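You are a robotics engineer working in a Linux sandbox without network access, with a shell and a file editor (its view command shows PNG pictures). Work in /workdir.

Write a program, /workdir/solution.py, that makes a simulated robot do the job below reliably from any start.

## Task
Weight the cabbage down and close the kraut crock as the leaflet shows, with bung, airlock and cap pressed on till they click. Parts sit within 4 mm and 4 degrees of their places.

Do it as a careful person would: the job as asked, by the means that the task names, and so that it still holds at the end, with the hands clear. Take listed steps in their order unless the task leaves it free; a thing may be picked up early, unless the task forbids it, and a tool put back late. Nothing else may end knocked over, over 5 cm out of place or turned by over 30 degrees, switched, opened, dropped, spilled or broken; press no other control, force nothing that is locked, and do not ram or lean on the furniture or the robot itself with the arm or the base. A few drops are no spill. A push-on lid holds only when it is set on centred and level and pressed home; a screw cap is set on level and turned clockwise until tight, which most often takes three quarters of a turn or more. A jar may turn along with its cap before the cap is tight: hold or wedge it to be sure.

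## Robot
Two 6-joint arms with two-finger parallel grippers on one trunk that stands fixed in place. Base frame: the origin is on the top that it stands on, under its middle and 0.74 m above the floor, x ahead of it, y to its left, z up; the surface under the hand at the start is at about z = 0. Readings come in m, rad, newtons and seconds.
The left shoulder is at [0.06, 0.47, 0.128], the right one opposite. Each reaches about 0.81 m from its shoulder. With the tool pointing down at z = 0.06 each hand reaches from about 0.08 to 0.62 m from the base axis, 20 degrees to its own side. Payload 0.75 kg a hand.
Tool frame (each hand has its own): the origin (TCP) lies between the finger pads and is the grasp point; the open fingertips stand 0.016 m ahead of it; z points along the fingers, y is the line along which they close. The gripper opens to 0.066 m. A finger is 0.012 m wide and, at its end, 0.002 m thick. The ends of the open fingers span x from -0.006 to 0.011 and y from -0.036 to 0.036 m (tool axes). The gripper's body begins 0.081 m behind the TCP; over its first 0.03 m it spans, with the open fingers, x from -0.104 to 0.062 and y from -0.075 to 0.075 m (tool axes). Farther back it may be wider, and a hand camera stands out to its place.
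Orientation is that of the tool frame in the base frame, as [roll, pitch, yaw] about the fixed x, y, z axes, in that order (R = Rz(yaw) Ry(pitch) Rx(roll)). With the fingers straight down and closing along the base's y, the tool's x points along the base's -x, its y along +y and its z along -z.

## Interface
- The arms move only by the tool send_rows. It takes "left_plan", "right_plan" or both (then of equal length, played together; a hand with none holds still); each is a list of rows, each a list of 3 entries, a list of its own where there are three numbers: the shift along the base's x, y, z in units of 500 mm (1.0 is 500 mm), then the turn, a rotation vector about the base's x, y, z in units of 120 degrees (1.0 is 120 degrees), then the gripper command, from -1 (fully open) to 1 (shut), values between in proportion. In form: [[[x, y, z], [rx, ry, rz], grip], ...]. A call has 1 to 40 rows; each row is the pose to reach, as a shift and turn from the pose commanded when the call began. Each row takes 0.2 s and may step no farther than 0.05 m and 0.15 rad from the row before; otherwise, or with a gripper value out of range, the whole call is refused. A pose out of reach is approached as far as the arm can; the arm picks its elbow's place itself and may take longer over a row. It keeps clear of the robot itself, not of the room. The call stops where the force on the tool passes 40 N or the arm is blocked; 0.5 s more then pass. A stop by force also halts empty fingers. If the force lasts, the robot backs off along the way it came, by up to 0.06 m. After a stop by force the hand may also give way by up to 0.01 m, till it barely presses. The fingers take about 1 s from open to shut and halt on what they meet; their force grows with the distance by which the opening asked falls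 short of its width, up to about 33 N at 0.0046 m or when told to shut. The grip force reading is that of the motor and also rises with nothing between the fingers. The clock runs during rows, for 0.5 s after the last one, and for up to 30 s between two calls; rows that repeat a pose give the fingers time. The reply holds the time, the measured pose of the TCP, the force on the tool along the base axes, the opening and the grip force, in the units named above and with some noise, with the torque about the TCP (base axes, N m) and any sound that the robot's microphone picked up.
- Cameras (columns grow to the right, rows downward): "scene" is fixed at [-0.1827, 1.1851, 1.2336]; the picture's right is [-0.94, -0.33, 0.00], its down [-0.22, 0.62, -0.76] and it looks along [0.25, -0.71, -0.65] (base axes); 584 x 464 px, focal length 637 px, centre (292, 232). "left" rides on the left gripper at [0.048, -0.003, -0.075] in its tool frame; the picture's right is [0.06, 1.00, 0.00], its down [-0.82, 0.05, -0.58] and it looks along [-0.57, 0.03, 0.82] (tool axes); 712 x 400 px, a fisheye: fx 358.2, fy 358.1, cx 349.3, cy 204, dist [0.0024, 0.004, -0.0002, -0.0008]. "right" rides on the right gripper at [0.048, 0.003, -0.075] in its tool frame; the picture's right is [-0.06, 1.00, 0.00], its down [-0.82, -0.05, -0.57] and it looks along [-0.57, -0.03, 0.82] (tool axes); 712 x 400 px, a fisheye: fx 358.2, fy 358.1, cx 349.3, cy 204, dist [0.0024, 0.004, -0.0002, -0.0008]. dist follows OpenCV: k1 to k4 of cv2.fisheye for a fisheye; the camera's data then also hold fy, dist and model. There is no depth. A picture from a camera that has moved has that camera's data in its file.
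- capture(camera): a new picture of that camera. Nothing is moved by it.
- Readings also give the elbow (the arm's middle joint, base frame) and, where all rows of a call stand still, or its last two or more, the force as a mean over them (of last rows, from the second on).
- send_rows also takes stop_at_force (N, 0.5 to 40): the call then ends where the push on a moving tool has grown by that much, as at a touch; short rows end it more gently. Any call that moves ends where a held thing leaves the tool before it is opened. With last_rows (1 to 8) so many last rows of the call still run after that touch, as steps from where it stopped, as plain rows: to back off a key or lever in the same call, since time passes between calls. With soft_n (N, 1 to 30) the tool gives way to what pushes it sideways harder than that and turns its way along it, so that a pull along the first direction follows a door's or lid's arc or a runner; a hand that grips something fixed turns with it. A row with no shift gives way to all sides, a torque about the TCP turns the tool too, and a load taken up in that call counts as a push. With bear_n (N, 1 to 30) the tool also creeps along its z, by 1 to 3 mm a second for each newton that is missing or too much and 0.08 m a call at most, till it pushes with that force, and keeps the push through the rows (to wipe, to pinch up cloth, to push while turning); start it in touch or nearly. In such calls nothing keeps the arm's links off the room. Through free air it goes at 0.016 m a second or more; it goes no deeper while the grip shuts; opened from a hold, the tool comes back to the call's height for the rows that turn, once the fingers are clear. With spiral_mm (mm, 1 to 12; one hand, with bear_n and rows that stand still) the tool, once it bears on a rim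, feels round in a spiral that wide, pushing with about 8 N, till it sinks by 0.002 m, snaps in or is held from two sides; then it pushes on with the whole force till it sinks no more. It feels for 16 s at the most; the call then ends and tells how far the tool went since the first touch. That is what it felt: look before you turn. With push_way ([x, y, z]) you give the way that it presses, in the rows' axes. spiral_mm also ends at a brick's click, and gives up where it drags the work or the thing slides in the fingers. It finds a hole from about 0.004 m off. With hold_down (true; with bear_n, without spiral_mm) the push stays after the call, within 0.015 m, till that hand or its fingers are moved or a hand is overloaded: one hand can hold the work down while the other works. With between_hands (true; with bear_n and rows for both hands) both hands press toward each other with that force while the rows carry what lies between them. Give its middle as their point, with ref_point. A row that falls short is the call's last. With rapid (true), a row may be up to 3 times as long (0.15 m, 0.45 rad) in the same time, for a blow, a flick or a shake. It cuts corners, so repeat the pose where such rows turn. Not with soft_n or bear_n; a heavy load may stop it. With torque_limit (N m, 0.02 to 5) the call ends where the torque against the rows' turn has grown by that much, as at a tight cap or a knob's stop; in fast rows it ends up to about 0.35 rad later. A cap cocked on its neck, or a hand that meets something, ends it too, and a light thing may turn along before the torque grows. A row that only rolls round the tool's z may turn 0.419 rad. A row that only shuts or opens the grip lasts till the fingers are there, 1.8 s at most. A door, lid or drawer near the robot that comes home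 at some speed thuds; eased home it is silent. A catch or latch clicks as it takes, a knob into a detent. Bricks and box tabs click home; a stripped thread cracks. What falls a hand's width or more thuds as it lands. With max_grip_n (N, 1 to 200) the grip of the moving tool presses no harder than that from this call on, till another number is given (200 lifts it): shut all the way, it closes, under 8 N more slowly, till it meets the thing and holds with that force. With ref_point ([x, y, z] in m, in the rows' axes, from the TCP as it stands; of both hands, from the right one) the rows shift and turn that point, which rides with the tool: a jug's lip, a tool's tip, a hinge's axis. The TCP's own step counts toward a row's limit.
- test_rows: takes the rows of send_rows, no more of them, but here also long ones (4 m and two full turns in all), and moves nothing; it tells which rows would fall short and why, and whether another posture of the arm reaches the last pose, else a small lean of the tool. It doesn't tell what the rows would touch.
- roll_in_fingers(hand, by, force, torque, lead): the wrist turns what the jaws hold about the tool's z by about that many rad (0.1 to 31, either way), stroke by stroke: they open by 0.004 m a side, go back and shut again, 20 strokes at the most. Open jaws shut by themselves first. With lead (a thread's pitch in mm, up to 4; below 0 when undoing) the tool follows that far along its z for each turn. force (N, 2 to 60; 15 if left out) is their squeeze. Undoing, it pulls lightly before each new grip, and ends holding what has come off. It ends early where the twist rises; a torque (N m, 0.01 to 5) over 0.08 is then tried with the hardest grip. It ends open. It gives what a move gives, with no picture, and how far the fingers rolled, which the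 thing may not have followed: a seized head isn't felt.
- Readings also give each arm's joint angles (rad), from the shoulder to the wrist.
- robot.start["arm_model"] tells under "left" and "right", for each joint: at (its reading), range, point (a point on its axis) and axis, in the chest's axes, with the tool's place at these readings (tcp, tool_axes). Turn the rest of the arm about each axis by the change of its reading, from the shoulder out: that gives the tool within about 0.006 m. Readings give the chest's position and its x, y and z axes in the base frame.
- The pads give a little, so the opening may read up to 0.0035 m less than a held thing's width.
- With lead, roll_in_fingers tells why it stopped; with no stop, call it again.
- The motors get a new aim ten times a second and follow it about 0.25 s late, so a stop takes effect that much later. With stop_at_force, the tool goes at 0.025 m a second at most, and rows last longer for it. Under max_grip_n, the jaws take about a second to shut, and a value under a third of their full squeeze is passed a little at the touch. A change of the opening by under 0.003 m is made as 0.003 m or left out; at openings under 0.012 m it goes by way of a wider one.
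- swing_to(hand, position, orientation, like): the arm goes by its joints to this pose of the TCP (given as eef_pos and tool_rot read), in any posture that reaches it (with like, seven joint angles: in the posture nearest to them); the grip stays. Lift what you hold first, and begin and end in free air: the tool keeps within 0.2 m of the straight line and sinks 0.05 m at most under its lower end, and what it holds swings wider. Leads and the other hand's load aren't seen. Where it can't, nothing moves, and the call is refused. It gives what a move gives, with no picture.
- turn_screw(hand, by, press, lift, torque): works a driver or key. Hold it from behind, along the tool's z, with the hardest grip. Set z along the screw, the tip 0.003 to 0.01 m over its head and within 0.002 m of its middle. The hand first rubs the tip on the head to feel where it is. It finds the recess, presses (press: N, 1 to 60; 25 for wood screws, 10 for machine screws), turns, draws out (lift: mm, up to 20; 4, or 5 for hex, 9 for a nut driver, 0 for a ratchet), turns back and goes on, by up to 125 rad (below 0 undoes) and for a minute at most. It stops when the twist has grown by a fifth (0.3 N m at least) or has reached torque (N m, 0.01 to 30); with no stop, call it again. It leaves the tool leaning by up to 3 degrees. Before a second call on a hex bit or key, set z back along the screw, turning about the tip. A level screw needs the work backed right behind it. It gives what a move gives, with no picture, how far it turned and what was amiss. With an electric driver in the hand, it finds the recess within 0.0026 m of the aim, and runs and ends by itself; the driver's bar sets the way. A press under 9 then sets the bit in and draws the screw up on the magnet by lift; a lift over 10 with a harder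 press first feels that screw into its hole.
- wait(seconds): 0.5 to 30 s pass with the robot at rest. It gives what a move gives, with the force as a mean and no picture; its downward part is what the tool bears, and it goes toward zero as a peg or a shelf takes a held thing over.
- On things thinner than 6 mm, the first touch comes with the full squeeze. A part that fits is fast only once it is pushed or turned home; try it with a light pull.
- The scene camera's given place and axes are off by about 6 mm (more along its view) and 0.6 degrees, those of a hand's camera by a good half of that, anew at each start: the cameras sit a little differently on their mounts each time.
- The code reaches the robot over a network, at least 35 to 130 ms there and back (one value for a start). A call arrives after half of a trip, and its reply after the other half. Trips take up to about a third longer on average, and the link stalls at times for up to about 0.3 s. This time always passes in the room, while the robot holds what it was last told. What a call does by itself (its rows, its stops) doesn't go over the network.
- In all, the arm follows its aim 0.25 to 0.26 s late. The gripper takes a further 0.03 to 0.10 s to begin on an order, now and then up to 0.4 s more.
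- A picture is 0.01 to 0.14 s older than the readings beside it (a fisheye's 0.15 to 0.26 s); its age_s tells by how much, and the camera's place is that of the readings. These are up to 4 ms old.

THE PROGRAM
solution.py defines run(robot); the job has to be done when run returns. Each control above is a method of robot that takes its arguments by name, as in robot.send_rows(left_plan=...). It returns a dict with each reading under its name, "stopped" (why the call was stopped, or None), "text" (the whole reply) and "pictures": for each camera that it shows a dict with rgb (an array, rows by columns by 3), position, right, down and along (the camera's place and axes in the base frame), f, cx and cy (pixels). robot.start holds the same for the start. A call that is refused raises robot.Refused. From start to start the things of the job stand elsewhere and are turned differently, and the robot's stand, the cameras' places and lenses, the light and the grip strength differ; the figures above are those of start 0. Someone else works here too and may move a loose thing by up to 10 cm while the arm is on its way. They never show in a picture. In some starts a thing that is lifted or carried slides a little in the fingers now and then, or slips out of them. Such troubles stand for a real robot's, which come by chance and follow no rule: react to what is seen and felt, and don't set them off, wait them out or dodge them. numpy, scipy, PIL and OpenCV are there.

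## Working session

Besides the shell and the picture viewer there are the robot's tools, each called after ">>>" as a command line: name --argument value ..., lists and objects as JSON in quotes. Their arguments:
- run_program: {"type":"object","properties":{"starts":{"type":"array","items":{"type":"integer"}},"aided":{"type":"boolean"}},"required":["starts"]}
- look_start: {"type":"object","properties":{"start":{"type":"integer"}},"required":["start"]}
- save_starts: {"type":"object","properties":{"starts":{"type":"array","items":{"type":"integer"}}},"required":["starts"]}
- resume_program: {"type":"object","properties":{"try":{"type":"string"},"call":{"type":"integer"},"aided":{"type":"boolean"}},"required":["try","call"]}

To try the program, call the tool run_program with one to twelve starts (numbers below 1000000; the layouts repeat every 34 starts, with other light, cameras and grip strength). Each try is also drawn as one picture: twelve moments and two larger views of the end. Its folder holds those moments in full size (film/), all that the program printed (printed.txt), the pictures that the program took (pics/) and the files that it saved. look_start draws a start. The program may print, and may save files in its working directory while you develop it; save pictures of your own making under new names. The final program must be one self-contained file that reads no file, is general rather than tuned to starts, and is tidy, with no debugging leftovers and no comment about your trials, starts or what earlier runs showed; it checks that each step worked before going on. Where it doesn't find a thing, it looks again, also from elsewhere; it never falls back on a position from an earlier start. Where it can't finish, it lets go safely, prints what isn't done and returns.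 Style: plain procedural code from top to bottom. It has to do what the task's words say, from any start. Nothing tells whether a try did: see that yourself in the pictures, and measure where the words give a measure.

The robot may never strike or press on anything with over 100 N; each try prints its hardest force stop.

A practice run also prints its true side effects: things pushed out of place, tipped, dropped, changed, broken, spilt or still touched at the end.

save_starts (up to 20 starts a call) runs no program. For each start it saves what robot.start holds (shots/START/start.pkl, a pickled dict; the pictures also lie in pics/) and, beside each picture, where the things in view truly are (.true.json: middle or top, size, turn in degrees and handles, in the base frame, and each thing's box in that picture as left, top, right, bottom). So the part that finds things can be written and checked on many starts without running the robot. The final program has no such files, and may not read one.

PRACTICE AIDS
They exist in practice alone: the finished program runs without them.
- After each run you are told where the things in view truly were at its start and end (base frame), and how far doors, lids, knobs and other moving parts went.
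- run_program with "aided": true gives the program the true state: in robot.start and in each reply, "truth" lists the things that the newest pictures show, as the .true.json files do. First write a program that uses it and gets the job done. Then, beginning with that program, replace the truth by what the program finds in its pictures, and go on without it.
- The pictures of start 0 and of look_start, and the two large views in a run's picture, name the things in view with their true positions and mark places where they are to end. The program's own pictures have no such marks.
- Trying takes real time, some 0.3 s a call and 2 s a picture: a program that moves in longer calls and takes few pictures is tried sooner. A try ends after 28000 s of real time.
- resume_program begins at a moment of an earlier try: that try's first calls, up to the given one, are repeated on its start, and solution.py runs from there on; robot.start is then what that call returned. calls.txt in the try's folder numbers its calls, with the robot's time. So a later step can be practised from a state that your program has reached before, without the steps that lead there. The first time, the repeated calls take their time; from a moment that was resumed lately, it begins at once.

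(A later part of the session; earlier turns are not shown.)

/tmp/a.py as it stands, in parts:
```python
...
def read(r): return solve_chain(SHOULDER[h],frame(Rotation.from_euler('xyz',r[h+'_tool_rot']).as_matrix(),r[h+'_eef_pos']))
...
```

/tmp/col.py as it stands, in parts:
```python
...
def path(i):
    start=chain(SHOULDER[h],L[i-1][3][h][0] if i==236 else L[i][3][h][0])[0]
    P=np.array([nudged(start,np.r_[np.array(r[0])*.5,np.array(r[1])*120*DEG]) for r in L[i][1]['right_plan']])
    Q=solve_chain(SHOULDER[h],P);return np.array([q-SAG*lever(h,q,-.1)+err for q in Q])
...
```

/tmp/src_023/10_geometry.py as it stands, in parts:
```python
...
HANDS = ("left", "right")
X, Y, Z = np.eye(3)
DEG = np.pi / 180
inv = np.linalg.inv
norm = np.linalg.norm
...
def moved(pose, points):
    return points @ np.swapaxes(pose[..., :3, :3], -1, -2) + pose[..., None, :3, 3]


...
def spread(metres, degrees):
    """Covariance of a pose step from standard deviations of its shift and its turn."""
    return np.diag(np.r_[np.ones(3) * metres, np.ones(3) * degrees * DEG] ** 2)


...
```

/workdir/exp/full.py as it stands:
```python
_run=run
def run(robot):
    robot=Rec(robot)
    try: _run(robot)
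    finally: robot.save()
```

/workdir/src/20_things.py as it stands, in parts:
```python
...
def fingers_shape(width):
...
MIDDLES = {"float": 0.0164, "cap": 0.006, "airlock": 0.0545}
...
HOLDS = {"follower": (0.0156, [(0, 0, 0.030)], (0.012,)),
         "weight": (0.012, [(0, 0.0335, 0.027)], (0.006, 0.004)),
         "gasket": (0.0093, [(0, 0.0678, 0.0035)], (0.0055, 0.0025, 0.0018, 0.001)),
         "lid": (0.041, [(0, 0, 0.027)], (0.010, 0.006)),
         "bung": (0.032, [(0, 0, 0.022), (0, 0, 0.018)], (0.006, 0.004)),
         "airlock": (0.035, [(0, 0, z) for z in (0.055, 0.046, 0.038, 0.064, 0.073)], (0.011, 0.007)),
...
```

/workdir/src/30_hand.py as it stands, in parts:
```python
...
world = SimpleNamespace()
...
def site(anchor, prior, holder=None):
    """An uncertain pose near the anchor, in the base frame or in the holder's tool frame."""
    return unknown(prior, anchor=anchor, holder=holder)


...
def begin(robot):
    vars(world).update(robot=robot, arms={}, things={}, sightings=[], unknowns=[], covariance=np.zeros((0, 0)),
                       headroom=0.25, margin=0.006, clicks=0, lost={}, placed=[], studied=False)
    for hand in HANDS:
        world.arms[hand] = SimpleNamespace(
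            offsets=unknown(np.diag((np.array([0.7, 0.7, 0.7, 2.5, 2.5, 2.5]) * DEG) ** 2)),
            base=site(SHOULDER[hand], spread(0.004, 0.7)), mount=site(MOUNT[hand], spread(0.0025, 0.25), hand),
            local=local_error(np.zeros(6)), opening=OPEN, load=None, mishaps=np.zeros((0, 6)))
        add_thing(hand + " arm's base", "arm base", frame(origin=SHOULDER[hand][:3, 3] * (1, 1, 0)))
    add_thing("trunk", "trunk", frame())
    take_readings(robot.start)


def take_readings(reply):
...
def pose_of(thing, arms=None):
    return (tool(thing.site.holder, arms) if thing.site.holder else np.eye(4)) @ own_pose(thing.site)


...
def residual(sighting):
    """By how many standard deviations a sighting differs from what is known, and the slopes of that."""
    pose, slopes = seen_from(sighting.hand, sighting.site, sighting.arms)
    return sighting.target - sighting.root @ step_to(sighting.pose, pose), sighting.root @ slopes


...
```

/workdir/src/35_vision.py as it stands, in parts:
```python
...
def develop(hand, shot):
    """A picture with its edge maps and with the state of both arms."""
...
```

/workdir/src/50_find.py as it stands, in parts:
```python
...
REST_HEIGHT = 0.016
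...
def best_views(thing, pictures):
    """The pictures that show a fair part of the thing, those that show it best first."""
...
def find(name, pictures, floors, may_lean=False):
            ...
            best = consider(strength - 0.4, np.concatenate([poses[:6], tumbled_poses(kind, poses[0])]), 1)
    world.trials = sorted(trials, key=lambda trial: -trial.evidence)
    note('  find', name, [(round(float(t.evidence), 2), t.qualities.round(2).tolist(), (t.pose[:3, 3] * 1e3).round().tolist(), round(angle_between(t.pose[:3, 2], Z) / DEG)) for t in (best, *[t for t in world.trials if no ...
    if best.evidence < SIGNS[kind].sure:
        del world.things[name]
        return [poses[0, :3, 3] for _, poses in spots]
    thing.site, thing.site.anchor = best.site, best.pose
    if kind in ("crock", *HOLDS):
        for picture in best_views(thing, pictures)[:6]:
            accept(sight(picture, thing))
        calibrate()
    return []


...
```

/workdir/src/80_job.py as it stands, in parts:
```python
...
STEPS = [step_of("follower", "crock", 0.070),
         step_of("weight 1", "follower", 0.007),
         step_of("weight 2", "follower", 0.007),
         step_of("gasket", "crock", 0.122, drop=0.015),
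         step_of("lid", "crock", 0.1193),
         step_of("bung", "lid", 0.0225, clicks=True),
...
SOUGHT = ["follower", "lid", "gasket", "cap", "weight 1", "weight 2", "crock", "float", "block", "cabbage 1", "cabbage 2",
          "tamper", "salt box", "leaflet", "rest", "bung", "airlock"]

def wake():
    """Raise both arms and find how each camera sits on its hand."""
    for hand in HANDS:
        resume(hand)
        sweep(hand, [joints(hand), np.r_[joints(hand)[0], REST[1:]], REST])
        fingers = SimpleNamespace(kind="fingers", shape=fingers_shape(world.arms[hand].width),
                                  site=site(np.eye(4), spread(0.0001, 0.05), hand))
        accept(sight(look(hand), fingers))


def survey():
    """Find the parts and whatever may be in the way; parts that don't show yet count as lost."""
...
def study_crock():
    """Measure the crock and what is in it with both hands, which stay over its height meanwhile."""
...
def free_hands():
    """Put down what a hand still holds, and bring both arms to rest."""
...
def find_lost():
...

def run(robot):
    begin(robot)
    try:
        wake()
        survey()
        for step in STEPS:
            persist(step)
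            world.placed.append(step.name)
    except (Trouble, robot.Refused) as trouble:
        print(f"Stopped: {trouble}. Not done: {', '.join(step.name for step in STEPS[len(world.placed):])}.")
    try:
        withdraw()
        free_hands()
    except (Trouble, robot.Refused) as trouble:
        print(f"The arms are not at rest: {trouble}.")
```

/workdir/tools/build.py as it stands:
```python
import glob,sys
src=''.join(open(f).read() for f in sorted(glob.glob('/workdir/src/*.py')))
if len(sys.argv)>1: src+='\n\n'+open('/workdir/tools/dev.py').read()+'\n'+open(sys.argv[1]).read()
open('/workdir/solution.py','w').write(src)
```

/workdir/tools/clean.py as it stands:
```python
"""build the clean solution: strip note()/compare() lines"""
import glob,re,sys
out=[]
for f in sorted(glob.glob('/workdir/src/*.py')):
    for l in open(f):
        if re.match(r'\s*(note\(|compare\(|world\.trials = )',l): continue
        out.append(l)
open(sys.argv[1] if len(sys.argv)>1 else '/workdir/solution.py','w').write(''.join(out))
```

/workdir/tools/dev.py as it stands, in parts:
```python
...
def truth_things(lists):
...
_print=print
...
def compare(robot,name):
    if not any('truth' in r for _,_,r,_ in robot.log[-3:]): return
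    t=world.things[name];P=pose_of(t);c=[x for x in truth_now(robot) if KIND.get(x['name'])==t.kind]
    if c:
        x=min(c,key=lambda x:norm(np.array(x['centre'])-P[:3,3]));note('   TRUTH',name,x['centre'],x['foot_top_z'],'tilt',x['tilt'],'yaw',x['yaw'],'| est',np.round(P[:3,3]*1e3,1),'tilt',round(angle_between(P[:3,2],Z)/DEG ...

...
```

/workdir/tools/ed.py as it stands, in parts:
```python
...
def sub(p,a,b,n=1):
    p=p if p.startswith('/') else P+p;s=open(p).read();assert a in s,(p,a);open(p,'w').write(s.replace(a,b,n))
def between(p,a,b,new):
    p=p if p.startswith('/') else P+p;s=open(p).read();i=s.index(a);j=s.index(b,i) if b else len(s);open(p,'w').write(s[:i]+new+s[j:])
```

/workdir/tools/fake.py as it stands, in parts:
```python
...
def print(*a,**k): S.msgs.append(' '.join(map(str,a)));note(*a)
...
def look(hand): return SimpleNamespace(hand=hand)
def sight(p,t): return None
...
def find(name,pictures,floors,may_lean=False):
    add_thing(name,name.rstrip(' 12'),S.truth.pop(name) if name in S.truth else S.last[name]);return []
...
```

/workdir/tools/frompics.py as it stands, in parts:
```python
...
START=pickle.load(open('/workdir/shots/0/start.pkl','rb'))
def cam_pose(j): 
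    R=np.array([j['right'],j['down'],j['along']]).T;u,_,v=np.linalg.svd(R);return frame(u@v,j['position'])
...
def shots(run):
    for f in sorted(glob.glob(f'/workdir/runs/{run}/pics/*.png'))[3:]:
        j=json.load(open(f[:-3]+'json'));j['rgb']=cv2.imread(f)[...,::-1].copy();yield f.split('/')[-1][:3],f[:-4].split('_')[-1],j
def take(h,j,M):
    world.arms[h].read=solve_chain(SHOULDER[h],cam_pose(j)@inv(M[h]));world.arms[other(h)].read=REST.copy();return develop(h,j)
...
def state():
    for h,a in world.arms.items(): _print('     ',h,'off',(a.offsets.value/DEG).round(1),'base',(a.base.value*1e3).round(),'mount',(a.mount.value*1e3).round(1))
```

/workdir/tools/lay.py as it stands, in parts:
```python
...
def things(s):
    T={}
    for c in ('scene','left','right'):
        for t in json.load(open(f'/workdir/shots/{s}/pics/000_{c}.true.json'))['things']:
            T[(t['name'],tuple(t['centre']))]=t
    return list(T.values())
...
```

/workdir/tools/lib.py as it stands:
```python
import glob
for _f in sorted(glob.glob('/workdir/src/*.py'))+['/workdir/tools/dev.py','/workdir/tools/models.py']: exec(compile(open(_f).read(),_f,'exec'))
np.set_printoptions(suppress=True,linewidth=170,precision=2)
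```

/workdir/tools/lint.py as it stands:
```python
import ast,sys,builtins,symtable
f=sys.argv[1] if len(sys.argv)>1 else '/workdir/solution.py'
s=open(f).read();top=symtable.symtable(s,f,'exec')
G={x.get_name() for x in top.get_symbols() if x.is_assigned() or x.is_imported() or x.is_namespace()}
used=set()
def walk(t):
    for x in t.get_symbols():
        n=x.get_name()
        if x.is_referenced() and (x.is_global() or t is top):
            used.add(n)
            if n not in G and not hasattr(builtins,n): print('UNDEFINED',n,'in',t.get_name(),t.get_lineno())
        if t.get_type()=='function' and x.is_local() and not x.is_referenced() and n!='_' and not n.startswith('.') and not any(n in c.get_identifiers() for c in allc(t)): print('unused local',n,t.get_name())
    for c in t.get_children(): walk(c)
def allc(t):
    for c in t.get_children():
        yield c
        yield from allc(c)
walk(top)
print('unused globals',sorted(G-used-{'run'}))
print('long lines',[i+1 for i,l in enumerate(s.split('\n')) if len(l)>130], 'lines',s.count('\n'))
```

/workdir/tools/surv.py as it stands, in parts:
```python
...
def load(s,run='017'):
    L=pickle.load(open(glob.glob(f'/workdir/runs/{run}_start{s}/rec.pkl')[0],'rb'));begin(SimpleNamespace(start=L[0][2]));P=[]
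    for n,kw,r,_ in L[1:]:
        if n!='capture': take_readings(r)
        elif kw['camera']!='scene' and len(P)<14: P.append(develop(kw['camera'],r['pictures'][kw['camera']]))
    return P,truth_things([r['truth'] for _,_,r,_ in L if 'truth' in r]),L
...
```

```bash
cd /workdir; export OMP_NUM_THREADS=1 OPENBLAS_NUM_THREADS=1; cat > /tmp/t4.py <<'E'
exec(open('/workdir/tools/frompics.py').read())
import sys,traceback
M=pickle.load(open('/tmp/M337.pkl','rb'))
L=list(shots('029_start337'))
DICE=np.random.default_rng(int(sys.argv[1]))
begin(SimpleNamespace(start=START))
for n,h,j in L[:2]:
    p=take(h,j,M);f=SimpleNamespace(kind='fingers',shape=fingers_shape(.066),site=site(np.eye(4),spread(.0001,.05),h));accept(sight(p,f))
P=[take(h,j,M) for n,h,j in L[2:18]]
def accept(s):
    g=_accept(s)
    if s is not None and traceback.extract_stack()[-2].name=='find': _print('        ',s.hand,[k for k,p in enumerate(P) if p.arms is s.arms],f'q{s.quality:.2f} s{s.surprise:.0f} v{s.share:.2f}',g,(s.found[:3,3]*1e3).round(),(s.found[:3,2]).round(2))
    return g
for name in SOUGHT[:8]:
    find(name,P,[REST_HEIGHT if name=='gasket' else 0]);state()
_print(np.round([np.sum(residual(s)[0]**2) for s in world.sightings]))
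E
python /tmp/t4.py 4 2>&1 | cut -c1-200; echo; python /tmp/t4.py 3 2>&1 | cut -c1-200 | head -20
```

```text
  find follower [(2.93, [0.75, 0.73, 0.72, 0.69, 0.38], [193.0, 52.0, 0.0], 0)]
         left [7] q0.75 s2 v0.94 True [-61. -36. 389.] [ 0.26  0.26 -0.93]
         left [3] q0.73 s3 v0.96 True [-260. -133.  290.] [ 0.25  0.44 -0.86]
         left [4] q0.72 s2 v0.89 True [-85. -94. 370.] [ 0.09  0.37 -0.92]
         left [2] q0.69 s8 v1.00 True [-118.   90.  485.] [-0.09  0.44 -0.89]
         right [9] q0.35 s10 v0.24 True [ 586. -100.  384.] [ 0.03  0.32 -0.95]
      left off [ 0.2  0.5  0.3  0.9  1.1 -0.6] base [ 1. -1. -4.  9. -4.  4.] mount [-1.6 -0.8 -0.3  1.  -3.2  8.8]
      right off [ 0.4  0.1  0.4 -3.7  3.4 -5. ] base [-2. -1. -1. -3.  3.  7.] mount [-2.2 -4.   3.4 -2.1 -4.  -7. ]
  find lid [(2.76, [0.74, 0.74, 0.7, 0.69, 0.2], [218.0, -343.0, 0.0], 0)]
         right [10] q0.74 s5 v1.00 True [ 26. -64. 381.] [-0.03  0.4  -0.91]
         right [14] q0.73 s4 v1.00 True [  6. -91. 402.] [-0.03  0.48 -0.88]
         right [12] q0.70 s25 v0.85 True [ -52. -174.  364.] [-0.22  0.47 -0.86]
         left [7] q0.48 s37 v0.96 True [167. 260. 538.] [ 0.27  0.27 -0.92]
         right [9] q0.68 s25 v0.82 True [ 174. -119.  361.] [ 0.02  0.37 -0.93]
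      left off [-0.8  0.5  0.4  0.9  0.8 -0.3] base [  6.   7.  -2.  12.  -6. -14.] mount [-1.6 -0.8 -0.3 -0.1 -3.6  8.4]
      right off [ 3.4  0.1 -0.3 -2.1  1.3 -1.8] base [-4. -9. -0. -9.  2. 59.] mount [-2.2 -4.   3.4 -2.  -3.9 -6.8]
  find gasket [(3.33, [0.73, 0.68, 0.67, 0.7, 0.68], [381.0, 75.0, 16.0], 0)]
         left [7] q0.73 s1 v1.00 True [  97. -155.  382.] [ 0.27  0.27 -0.92]
         left [4] q0.67 s2 v1.00 True [-42.  89. 432.] [ 0.08  0.38 -0.92]
         left [1] q0.66 s2 v1.00 True [-125.  130.  487.] [-0.16  0.41 -0.9 ]
         left [5] q0.69 s2 v1.00 True [-354. -177.  344.] [-0.    0.32 -0.95]
         left [2] q0.67 s1 v1.00 True [ 58. 178. 493.] [-0.09  0.44 -0.89]
         left [0] q0.69 s8 v1.00 True [-401. -194.  397.] [ 0.    0.7  -0.71]
      left off [-1.   0.5  0.3  0.8  1.2 -0.8] base [  7.   8.  -3.  11.  -8. -18.] mount [-1.7 -0.9 -0.1  1.1 -3.3  8.4]
      right off [ 3.7  0.  -0.4 -2.2  1.3 -1.4] base [ -4. -10.  -1.  -5.   1.  65.] mount [-2.2 -4.   3.4 -2.2 -4.2 -6.9]
  find cap [(3.98, [0.88, 0.7, 0.77, 0.74, 0.72], [358.0, -346.0, -0.0], 0)]
         right [11] q0.71 s0 v1.00 True [  82. -114.  386.] [ 0.12  0.36 -0.92]
         right [15] q0.88 s3 v1.00 True [  13. -190.  352.] [ 0.    0.35 -0.94]
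         right [10] q0.77 s3 v1.00 True [ -7.  63. 438.] [-0.03  0.4  -0.91]
         right [14] q0.73 s1 v1.00 True [-70.  14. 463.] [-0.03  0.48 -0.88]
         right [8] q0.72 s3 v1.00 True [ 117. -208.  416.] [-0.03  0.72 -0.7 ]
         right [9] q0.67 s0 v0.71 True [150.  12. 412.] [ 0.02  0.37 -0.93]
      left off [-1.1  0.5  0.3  0.9  1.2 -0.8] base [  8.   7.  -2.  11.  -8. -19.] mount [-1.7 -0.9 -0.1  1.1 -3.3  8.4]
      right off [ 4.1  0.   0.  -2.5  1.1 -0.3] base [ -5. -10.   1.   3.  -1.  72.] mount [-2.3 -4.1  3.4 -3.  -3.8 -7.2]
  find weight 1 [(2.88, [0.61, 0.59, 0.69, 0.6, 0.61], [400.0, 231.0, -0.0], 0), (2.53, [0.61, 0.62, 0.41, 0.72, 0.64], [206.0, 318.0, 0.0], 0)]
         left [3] q0.61 s0 v1.00 True [-50.  -7. 415.] [ 0.25  0.43 -0.87]
         left [1] q0.58 s2 v1.00 True [ 28.  97. 462.] [-0.16  0.4  -0.9 ]
         left [4] q0.69 s1 v0.95 True [113.  75. 459.] [ 0.08  0.36 -0.93]
         left [6] q0.60 s1 v0.92 True [-115.    7.  455.] [ 0.01  0.51 -0.86]
         left [0] q0.61 s1 v1.00 True [-245. -190.  426.] [ 0.01  0.7  -0.72]
         left [2] q0.61 s0 v0.33 True [151.  59. 445.] [-0.1   0.43 -0.9 ]
      left off [-1.   0.3  0.4  0.9  1.1 -0.8] base [  8.   8.  -2.  13.  -7. -18.] mount [-1.8 -0.8 -0.   1.7 -3.2  8.6]
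      right off [ 4.1  0.   0.  -2.5  1.1 -0.3] base [ -5. -10.   1.   3.  -1.  72.] mount [-2.3 -4.1  3.4 -3.  -3.8 -7.3]
  find weight 2 [(2.53, [0.61, 0.62, 0.72, 0.41, 0.64], [206.0, 318.0, 0.0], 0), (0.16, [0.2, 0.2, 0.2, 0.2, 0.2], [386.0, 95.0, 0.0], 0)]
         left [1] q0.61 s0 v1.00 True [ 38. -94. 373.] [-0.16  0.41 -0.9 ]
         left [2] q0.62 s3 v1.00 True [ 24. -97. 381.] [-0.1   0.43 -0.9 ]
         left [3] q0.41 s3 v0.78 True [ -11. -197.  330.] [ 0.25  0.44 -0.86]
         left [6] q0.72 s1 v0.89 True [-217. -152.  357.] [ 0.01  0.52 -0.86]
         left [5] q0.64 s7 v0.61 True [ -55. -206.  351.] [-0.01  0.31 -0.95]
         left [4] q0.68 s2 v0.59 True [ 172. -114.  388.] [ 0.08  0.37 -0.92]
      left off [-1.1  0.3  0.4  0.9  1.1 -0.8] base [  8.   8.  -2.  11.  -7. -19.] mount [-1.8 -0.9  0.1  1.5 -3.5  8.2]
      right off [ 4.1  0.1  0.  -2.5  1.1 -0.3] base [ -5. -10.   1.   3.  -1.  72.] mount [-2.3 -4.1  3.4 -3.1 -3.8 -7.3]
  find crock [(0.83, [0.61, 0.2, 0.6, 0.2, 0.2], [248.0, -110.0, -0.0], 0), (-0.1, [0.2, 0.2, 0.2, 0.2, 0.2], [480.0, 438.0, 0.0], 0)]
      left off [-1.1  0.3  0.4  0.9  1.1 -0.8] base [  8.   8.  -2.  11.  -7. -19.] mount [-1.8 -0.9  0.1  1.5 -3.5  8.2]
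      right off [ 4.1  0.1  0.  -2.5  1.1 -0.3] base [ -5. -10.   1.   3.  -1.  72.] mount [-2.3 -4.1  3.4 -3.1 -3.8 -7.3]
  find float [(3.13, [0.75, 0.81, 0.82, 0.83, 0.2], [352.0, -117.0, 0.0], 0), (0.55, [0.41, 0.2, 0.2, 0.2, 0.2], [356.0, -206.0, 10.0], 90)]
         right [12] q0.74 s0 v1.00 True [ 79.  39. 445.] [-0.22  0.45 -0.86]
         right [11] q0.81 s2 v1.00 True [ 287. -219.  370.] [ 0.12  0.36 -0.93]
         right [14] q0.82 s0 v1.00 True [133. 114. 509.] [-0.03  0.48 -0.88]
         right [8] q0.82 s1 v1.00 True [ 347. -195.  421.] [-0.03  0.72 -0.7 ]
         left [2] q0.07 s1 v1.00 False [-55. 305. 583.] [-0.09  0.43 -0.9 ]
         left [5] q0.01 s0 v0.42 False [-503. -298.  319.] [ 0.    0.32 -0.95]
      left off [-1.1  0.3  0.4  0.9  1.1 -0.8] base [  8.   8.  -2.  11.  -7. -19.] mount [-1.8 -0.9  0.1  1.5 -3.5  8.2]
      right off [ 4.1  0.   0.1 -2.5  1.  -0.2] base [ -5. -10.   2.   1.   2.  72.] mount [-2.2 -4.1  3.4 -3.1 -4.4 -7.3]
[ 6.  2.  2.  1.  2.  2. 44.  1.  5.  3.  2.  1.  2.  1.  1.  0.  0.  1.  1.  1.  2.  3.  0.  3.  2.  1.  3.  2.  1.  1.  2.  3.  4.  0. 12.  3.  2.  2.  2.  2.]

  find follower [(2.95, [0.75, 0.72, 0.72, 0.69, 0.39], [194.0, 52.0, 0.0], 0)]
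         left [7] q0.75 s2 v0.94 True [-61. -36. 389.] [ 0.26  0.26 -0.93]
         left [3] q0.72 s1 v0.96 True [-260. -133.  290.] [ 0.24  0.44 -0.86]
         left [4] q0.72 s3 v0.89 True [-85. -94. 370.] [ 0.09  0.37 -0.92]
         left [2] q0.69 s3 v1.00 True [-118.   90.  484.] [-0.09  0.44 -0.89]
         right [9] q0.27 s1 v0.38 False [ 576. -168.  351.] [ 0.04  0.36 -0.93]
         right [10] q0.65 s2 v0.36 True [433. -81. 357.] [-0.03  0.41 -0.91]
      left off [ 0.1  0.3  0.2  1.   1.4 -0.4] base [ 0. -1. -0.  3. -4.  1.] mount [-4.3 -3.5  7.6  2.4 -2.3 -4.9]
      right off [ 0.1  0.   0.1 -2.4  0.6 -0.3] base [-0.  0. -1. -4. -2.  2.] mount [-2.2 -4.   3.4 -1.9 -4.3 -6.8]
  find lid [(3.42, [0.74, 0.73, 0.71, 0.69, 0.51], [238.0, -353.0, -0.0], 0)]
         right [10] q0.75 s0 v1.00 True [ 26. -65. 381.] [-0.03  0.4  -0.91]
         right [14] q0.74 s1 v1.00 True [  6. -91. 402.] [-0.03  0.48 -0.88]
         right [12] q0.70 s1 v0.84 True [ -52. -174.  364.] [-0.22  0.47 -0.86]
         right [9] q0.69 s2 v0.80 True [ 174. -119.  360.] [ 0.02  0.37 -0.93]
         left [7] q0.51 s2 v0.97 True [169. 263. 544.] [ 0.26  0.27 -0.93]
      left off [-0.2  0.3  0.2  1.   1.3 -0.3] base [ 1. -1.  0.  3. -4. -3.] mount [-4.3 -3.5  7.6  2.3 -2.3 -4.9]
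      right off [ 0.5  0.1 -0.1 -2.7  1.3  0.3] base [-0.  1.  0. -1. -5.  8.] mount [-2.2 -4.1  3.4 -2.8 -4.8 -7.2]
  find gasket [(3.57, [0.74, 0.69, 0.67, 0.69, 0.68], [387.0, 75.0, 16.0], 0)]
         left [7] q0.73 s0 v1.00 True [  97. -155.  382.] [ 0.27  0.27 -0.92]
         left [4] q0.69 s0 v1.00 True [-42.  89. 432.] [ 0.08  0.38 -0.92]
```

```bash
cd /workdir; export OMP_NUM_THREADS=1 OPENBLAS_NUM_THREADS=1; ls runs/*/rec.pkl | wc -l; df -h /workdir /tmp | cat; cat > tools/cutsurvey.py <<'E'
"""cut the survey pictures out of all recordings -> /tmp/sv/RUN.pkl"""
exec(open('/workdir/tools/lib.py').read())
os.makedirs('/tmp/sv',exist_ok=True)
for f in sorted(glob.glob('/workdir/runs/*/rec.pkl')):
    run=f.split('/')[-2]
    if int(run[:3])<20 or os.path.exists(f'/tmp/sv/{run}.pkl'): continue
    try: L=pickle.load(open(f,'rb'))
    except Exception as e: _print(run,e);continue
    last=L[0][2];out=[];tr=[L[0][2].get('truth',[])]
    for n,kw,r,_ in L[1:]:
        if n=='capture':
            out.append((kw['camera'],{k:v for k,v in last.items() if k not in('pictures','truth')},r['pictures'][kw['camera']]));tr.append(r.get('truth',[]))
            if len(out)==18: break
        else: last=r
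    if len(out)==18 and [o[0][0] for o in out]==list('lr'+'l'*8+'r'*8): pickle.dump((out,truth_things(tr),{h:v[1] for h,v in L[-1][3].items()}),open(f'/tmp/sv/{run}.pkl','wb'))
    else: _print(run,'skipped')
E
python tools/cutsurvey.py | tr '\n' ' '; ls /tmp/sv | wc -l
```

```text
121
Filesystem      Size  Used Avail Use% Mounted on
/dev/vda        252G   18G   64G  23% /
/dev/vda        252G   18G   64G  23% /
87
```

```bash
cd /workdir; export OMP_NUM_THREADS=1 OPENBLAS_NUM_THREADS=1; cat > /tmp/t5.py <<'E'
exec(open('/workdir/tools/lib.py').read())
import sys
bad=0;n=0;Q=[]
for f in sorted(glob.glob('/tmp/sv/*.pkl')):
    S,T,off=pickle.load(open(f,'rb'))
    for h,r,shot in S[:2]:
        begin(SimpleNamespace(start=r));p=develop(h,shot)
        fg=SimpleNamespace(kind='fingers',shape=fingers_shape(world.arms[h].width),site=site(np.eye(4),spread(.0001,.05),h))
        R=[sight(p,fg) for _ in range(12)];best=max(R,key=lambda s:s.quality)
        d=np.array([norm(moved(s.found,.016*Z[None])-moved(best.found,.016*Z[None]))*1e3 for s in R]);Q.append(best.quality)
        n+=1
        if d.max()>.8 or best.quality<.7: bad+=1;_print(f[8:-4],h,round(best.quality,2),round(best.surprise),[(round(s.quality,2),round(x,1)) for s,x in zip(R,d) if x>.8])
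_print(bad,n,np.percentile(Q,[0,5,50,95]))
E
python /tmp/t5.py 2>&1 | sed 's/np.float64//g' | cut -c1-200
```

```text
021_start184 left 0.83 8 [((0.58), (2.5)), ((0.58), (2.5))]
022_start190 left 0.9 11 [((0.68), (2.2)), ((0.71), (5.5))]
022_start191 left 0.89 13 [((0.58), (5.8)), ((0.69), (1.8)), ((0.58), (5.8)), ((0.65), (2.3)), ((0.58), (5.8)), ((0.58), (6.0))]
023_start222 right 0.95 7 [((0.67), (1.6))]
023_start226 right 0.87 13 [((0.66), (10.5)), ((0.66), (10.5)), ((0.66), (10.5)), ((0.61), (4.2)), ((0.66), (10.6))]
023_start229 right 0.93 9 [((0.67), (11.9)), ((0.66), (4.5))]
024_start235 left 0.88 10 [((0.64), (10.8))]
024_start262 right 0.93 14 [((0.66), (4.3)), ((0.66), (4.3)), ((0.66), (11.4)), ((0.66), (4.1))]
024_start267 left 0.86 11 [((0.65), (8.9)), ((0.65), (8.9)), ((0.65), (8.9)), ((0.65), (8.9)), ((0.54), (6.6)), ((0.65), (8.9)), ((0.65), (8.9)), ((0.62), (3.2)), ((0.65), (8.9))]
025_start242 left 0.82 12 [((0.63), (1.7)), ((0.63), (1.7)), ((0.55), (3.6)), ((0.54), (3.8)), ((0.55), (3.6)), ((0.64), (1.5)), ((0.62), (1.8)), ((0.64), (1.5)), ((0.54), (3.6)), ((0.65), (1.0))]
025_start243 right 0.9 10 [((0.61), (3.8))]
025_start245 right 0.86 5 [((0.72), (1.0)), ((0.7), (1.9))]
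025_start248 right 0.88 14 [((0.64), (11.6)), ((0.63), (11.7)), ((0.63), (4.5)), ((0.63), (11.7)), ((0.64), (11.7)), ((0.63), (11.7))]
025_start251 right 0.79 13 [((0.56), (4.0))]
027_start321 left 0.82 11 [((0.57), (4.3))]
027_start325 right 0.93 14 [((0.67), (10.5)), ((0.67), (10.6)), ((0.65), (5.1)), ((0.67), (10.6))]
028_start326 right 0.9 13 [((0.65), (8.4)), ((0.65), (8.3)), ((0.65), (8.4)), ((0.64), (8.4)), ((0.65), (8.4)), ((0.65), (8.4)), ((0.65), (8.4))]
028_start330 left 0.88 9 [((0.61), (3.9)), ((0.56), (7.6)), ((0.61), (3.8)), ((0.6), (2.5)), ((0.61), (3.9)), ((0.61), (3.9))]
028_start332 left 0.85 11 [((0.71), (2.6)), ((0.71), (2.6)), ((0.71), (2.6)), ((0.71), (2.6)), ((0.71), (2.6)), ((0.71), (2.6))]
028_start355 right 0.85 7 [((0.66), (4.7))]
030_start337 left 0.81 14 [((0.56), (9.6)), ((0.56), (9.6)), ((0.56), (9.6)), ((0.56), (9.7)), ((0.56), (9.6)), ((0.56), (9.6)), ((0.57), (9.6)), ((0.61), (1.1)), ((0.63), (3.0)), ((0.63), (3.0)), ((0
21 174 [0.76 0.81 0.88 0.94]
```

```bash
cd /workdir; export OMP_NUM_THREADS=1 OPENBLAS_NUM_THREADS=1; cp -r src old/src_029; python - <<'E'
exec(open('tools/ed.py').read())
sub('80_job.py','''        fingers = SimpleNamespace(kind="fingers", shape=fingers_shape(world.arms[hand].width),
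                                  site=site(np.eye(4), spread(0.0001, 0.05), hand))
        accept(sight(look(hand), fingers))
''','''        find_fingers(look(hand))
''')
sub('80_job.py','def wake():','''def find_fingers(picture):
    """Take in how the camera sits on its hand; the fingers' straight edges allow false fits, so the best of many counts."""
    fingers = SimpleNamespace(kind="fingers", shape=fingers_shape(world.arms[picture.hand].width),
                              site=site(np.eye(4), spread(0.0001, 0.05), picture.hand))
    sightings = filter(None, (sight(picture, fingers) for _ in range(80)))
    accept(max(sightings, key=lambda sighting: sighting.quality, default=None))


def wake():''')
sub('80_job.py','"""Raise both arms and find how each camera sits on its hand."""','"""Raise both arms and look at the fingers."""')
sub('50_find.py','''        for picture in best_views(thing, pictures)[:6]:
            accept(sight(picture, thing))
''','''        # The arms may be all but uncalibrated yet, and a faint or partial fit could lead them astray.
        for picture in best_views(thing, pictures)[:6]:
            sighting = sight(picture, thing)
            if sighting and sighting.quality * min(2 * sighting.share, 1) > 0.45:
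                accept(sighting)
''')
sub('30_hand.py','take_readings(robot.start)','take_readings(robot.wait(seconds=0.5))')
between('80_job.py','def run(robot):','        for step in STEPS:\n            persist','''def get_ready(robot):
    """Calibrate the arms and find the things; unless both hands then see the crock in its place, all this is done afresh."""
    for _ in range(3):
        begin(robot)
        wake()
        survey()
        try:
            find_lost()
            study_crock()
            return
        except (Trouble, robot.Refused) as trouble:
            print(f"Looking round: {trouble}.")
            free_hands()


def run(robot):
    try:
        get_ready(robot)
''')
E
tail -32 src/80_job.py
cat > tools/surveys.py <<'E'
"""surveys.py part nparts seeds [count of things]: replay the first survey round offline; flags errors against truth"""
import sys,time
exec(open('/workdir/tools/lib.py').read())
part,parts,seeds=map(int,sys.argv[1:4]);N=int(sys.argv[4]) if len(sys.argv)>4 else 99
EV={}
def note(*a):
    if a[0]=='  find': EV[a[1]]=a[2][0][0]
for f in sorted(glob.glob(os.environ.get('F','/tmp/sv/*.pkl')))[part::parts]:
    S,T,off=pickle.load(open(f,'rb'))
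    for seed in range(seeds):
        DICE=np.random.default_rng(seed+int(os.environ.get('S0',0)));t0=time.time()
        begin(SimpleNamespace(start=S[0][1],wait=lambda **k:S[0][1]));P=[]
        for k,(h,r,shot) in enumerate(S):
            take_readings(r);p=develop(h,shot)
            if k<2: find_fingers(p)
            else: P.append(p)
        missing=[n for n in SOUGHT[:N] if find(n,P,[REST_HEIGHT if n=='gasket' else 0])]
        E={}
        for n,t in world.things.items():
            c=[moved(TT,MIDDLES.get(k,.014*(k=='bung'))*Z[None])[0] for k,TT in T.values() if k==t.kind]
            if c and t.kind in('crock',*HOLDS) and t.kind!='bung':
                p=moved(pose_of(t),MIDDLES.get(t.kind,0)*Z[None])[0];x=min(c,key=lambda x:norm(x-p));E[n]=(p[:2],x[:2])
        worst=''
        if len(E)>2:
            A,B=(np.array([v[k] for v in E.values()]) for k in(0,1));a,b=(A-A.mean(0))@[1,1j],(B-B.mean(0))@[1,1j];rot=np.vdot(a,b);rot/=abs(rot);e=np.abs(a*rot-b)*1e3
            worst=f'{list(E)[e.argmax()]} {e.max():.1f}'+(' BAD' if e.max()>5 else '')
        _print(f[8:-4],seed,f'{time.time()-t0:.0f}s',worst,'| off',round(max(np.abs(world.arms[h].offsets.value-off[h]).max() for h in HANDS)/DEG,1),'| missing' if missing else '',[(n,EV[n]) for n in missing] or '',flush=True)
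E
cat > /tmp/t6.py <<'E'
exec(open('/workdir/tools/frompics.py').read())
M=pickle.load(open('/tmp/M337.pkl','rb'));S0,T,off=pickle.load(open('/tmp/sv/030_start337.pkl','rb'));out=[]
for (n,h,j),(h0,r0,_) in zip(list(shots('029_start337'))[:18],S0):
    E=cam_pose(j)@inv(M[h]);r=dict(r0);r[h+'_eef_pos']=E[:3,3];r[h+'_tool_rot']=Rotation.from_matrix(E[:3,:3]).as_euler('xyz');out.append((h,r,j))
pickle.dump((out,T,off),open('/tmp/sv/029_start337.pkl','wb'))
E
python /tmp/t6.py; (F=/tmp/sv/029_start337.pkl python tools/surveys.py 0 1 14 7 > /tmp/o1 2>&1 & F=/tmp/sv/029_start337.pkl S0=14 python tools/surveys.py 0 1 14 7 > /tmp/o2 2>&1; wait); cat /tmp/o1 /tmp/o2
```

```text
                arm.mishaps = np.vstack([arm.mishaps, joints(hand)])
    raise Trouble(f"the {step.name} can't be placed")


def get_ready(robot):
    """Calibrate the arms and find the things; unless both hands then see the crock in its place, all this is done afresh."""
    for _ in range(3):
        begin(robot)
        wake()
        survey()
        try:
            find_lost()
            study_crock()
            return
        except (Trouble, robot.Refused) as trouble:
            print(f"Looking round: {trouble}.")
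            free_hands()


def run(robot):
    try:
        get_ready(robot)
        for step in STEPS:
            persist(step)
            world.placed.append(step.name)
    except (Trouble, robot.Refused) as trouble:
        print(f"Stopped: {trouble}. Not done: {', '.join(step.name for step in STEPS[len(world.placed):])}.")
    try:
        withdraw()
        free_hands()
    except (Trouble, robot.Refused) as trouble:
        print(f"The arms are not at rest: {trouble}.")
029_start337 0 18s lid 1.5 | off 0.3  
029_start337 1 18s lid 1.2 | off 0.2  
029_start337 2 18s lid 1.5 | off 0.3  
029_start337 3 18s lid 1.4 | off 0.2  
029_start337 4 18s lid 1.4 | off 0.2  
029_start337 5 17s lid 1.1 | off 0.4  
029_start337 6 18s lid 1.5 | off 0.3  
029_start337 7 18s lid 1.1 | off 0.2  
029_start337 8 18s lid 1.1 | off 0.3  
029_start337 9 18s lid 1.2 | off 0.2  
029_start337 10 18s lid 1.1 | off 0.2  
029_start337 11 19s lid 1.1 | off 0.4  
029_start337 12 20s lid 1.1 | off 0.3  
029_start337 13 21s lid 1.1 | off 0.3  
029_start337 0 17s lid 1.1 | off 0.3  
029_start337 1 17s lid 1.4 | off 0.2  
029_start337 2 18s lid 1.1 | off 0.2  
029_start337 3 18s lid 1.2 | off 0.2  
029_start337 4 18s lid 1.1 | off 0.2  
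029_start337 5 17s lid 1.1 | off 0.3  
029_start337 6 18s lid 1.4 | off 0.2  
029_start337 7 18s lid 1.3 | off 0.2  
029_start337 8 18s lid 1.5 | off 0.2  
029_start337 9 18s lid 1.5 | off 0.2  
029_start337 10 18s lid 1.1 | off 0.2  
029_start337 11 19s lid 1.5 | off 0.2  
029_start337 12 20s lid 1.5 | off 0.2  
029_start337 13 20s lid 1.3 | off 0.2  
```

```bash
cd /workdir; export OMP_NUM_THREADS=1 OPENBLAS_NUM_THREADS=1; python tools/surveys.py 0 2 2 > /tmp/o1 2>&1 & python tools/surveys.py 1 2 2 > /tmp/o2 2>&1; wait
```

```text
Still running in the background as job /tmp/bash_jobs.1000/683fd2c20f30 (pid 12179).
```

```bash
cat /tmp/o1 /tmp/o2 | wc -l; cat /tmp/o1 /tmp/o2 | awk '/BAD|missing|Error/' | cut -c1-200; cat /tmp/o1 /tmp/o2 | head -8
```

```text
56
020_start165 0 63s airlock 1.1 | off 0.1 | missing [('float', 0.93), ('cabbage 2', 0.54)]
020_start165 1 64s float 1.3 | off 0.2 | missing [('cabbage 2', 0.54)]
021_start178 0 34s cap 1.4 | off 0.2 | missing [('cabbage 2', 0.53)]
021_start178 1 34s cap 1.4 | off 0.2 | missing [('cabbage 2', 0.53)]
020_start138 0 42s cap 1.5 | off 0.4  
020_start138 1 34s cap 1.5 | off 0.3  
020_start145 0 32s cap 1.1 | off 0.3  
020_start145 1 34s cap 1.1 | off 0.3  
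020_start165 0 63s airlock 1.1 | off 0.1 | missing [('float', 0.93), ('cabbage 2', 0.54)]
020_start165 1 64s float 1.3 | off 0.2 | missing [('cabbage 2', 0.54)]
021_start170 0 38s weight 1 1.1 | off 0.2  
021_start170 1 39s weight 1 1.1 | off 0.2  
```

```bash
cat /tmp/bash_jobs.1000/683fd2c20f30/rc; cat /tmp/o1 /tmp/o2 | wc -l; cat /tmp/o1 /tmp/o2 | awk '/BAD|missing|Error/' | cut -c1-200; cat /tmp/o1 /tmp/o2 | sed 's/ |.*//' | awk '{print $NF}' | sort -n | tail -5 | tr '\n' ' '; cat /tmp/o1 /tmp/o2 | sed 's/.*| off //' | awk '{print $1}' | sort -n | tail -5 | tr '\n' ' '
```

```text
120
020_start165 0 63s airlock 1.1 | off 0.1 | missing [('float', 0.93), ('cabbage 2', 0.54)]
020_start165 1 64s float 1.3 | off 0.2 | missing [('cabbage 2', 0.54)]
021_start178 0 34s cap 1.4 | off 0.2 | missing [('cabbage 2', 0.53)]
021_start178 1 34s cap 1.4 | off 0.2 | missing [('cabbage 2', 0.53)]
023_start224 0 82s crock 0.9 | off 0.3 | missing [('cap', 1.1)]
023_start224 1 73s airlock 0.9 | off 0.3 | missing [('cap', 1.08)]
025_start250 0 61s weight 2 0.8 | off 0.2 | missing [('cabbage 2', 0.53)]
2.6 2.7 2.7 4.5 4.5 0.5 0.5 0.5 0.6 0.6 cat: /tmp/bash_jobs.1000/683fd2c20f30/rc: No such file or directory
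```

```bash
cd /workdir; cat /tmp/o1 /tmp/o2 | wc -l; cat /tmp/o1 /tmp/o2 | awk '/BAD|missing|Error/' | cut -c1-200; cat /tmp/o1 /tmp/o2 | sed 's/ |.*//' | awk '{print $NF, $0}' | sort -n | tail -5; export OMP_NUM_THREADS=1 OPENBLAS_NUM_THREADS=1; python tools/clean.py && python tools/lint.py | grep -v "unused local"; cp solution.py old/clean_031.py; python tools/build.py exp/full.py
```

```text
176
020_start165 0 63s airlock 1.1 | off 0.1 | missing [('float', 0.93), ('cabbage 2', 0.54)]
020_start165 1 64s float 1.3 | off 0.2 | missing [('cabbage 2', 0.54)]
021_start178 0 34s cap 1.4 | off 0.2 | missing [('cabbage 2', 0.53)]
021_start178 1 34s cap 1.4 | off 0.2 | missing [('cabbage 2', 0.53)]
023_start224 0 82s crock 0.9 | off 0.3 | missing [('cap', 1.1)]
023_start224 1 73s airlock 0.9 | off 0.3 | missing [('cap', 1.08)]
025_start250 0 61s weight 2 0.8 | off 0.2 | missing [('cabbage 2', 0.53)]
025_start250 1 63s weight 2 0.8 | off 0.2 | missing [('cabbage 2', 0.54)]
027_start325 1 41s cap 1.1 | off 0.3 | missing [('rest', 0.54)]
2.7 023_start223 0 59s cap 2.7
2.7 028_start331 0 38s airlock 2.7
2.8 028_start331 1 37s airlock 2.8
4.5 023_start228 0 47s airlock 4.5
4.5 023_start228 1 47s airlock 4.5
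unused globals []
long lines [] lines 1854
```

```bash
cd /workdir; cp old/clean_031.py solution.py; grep -c "note(\|compare(" solution.py
```

```text
0
```

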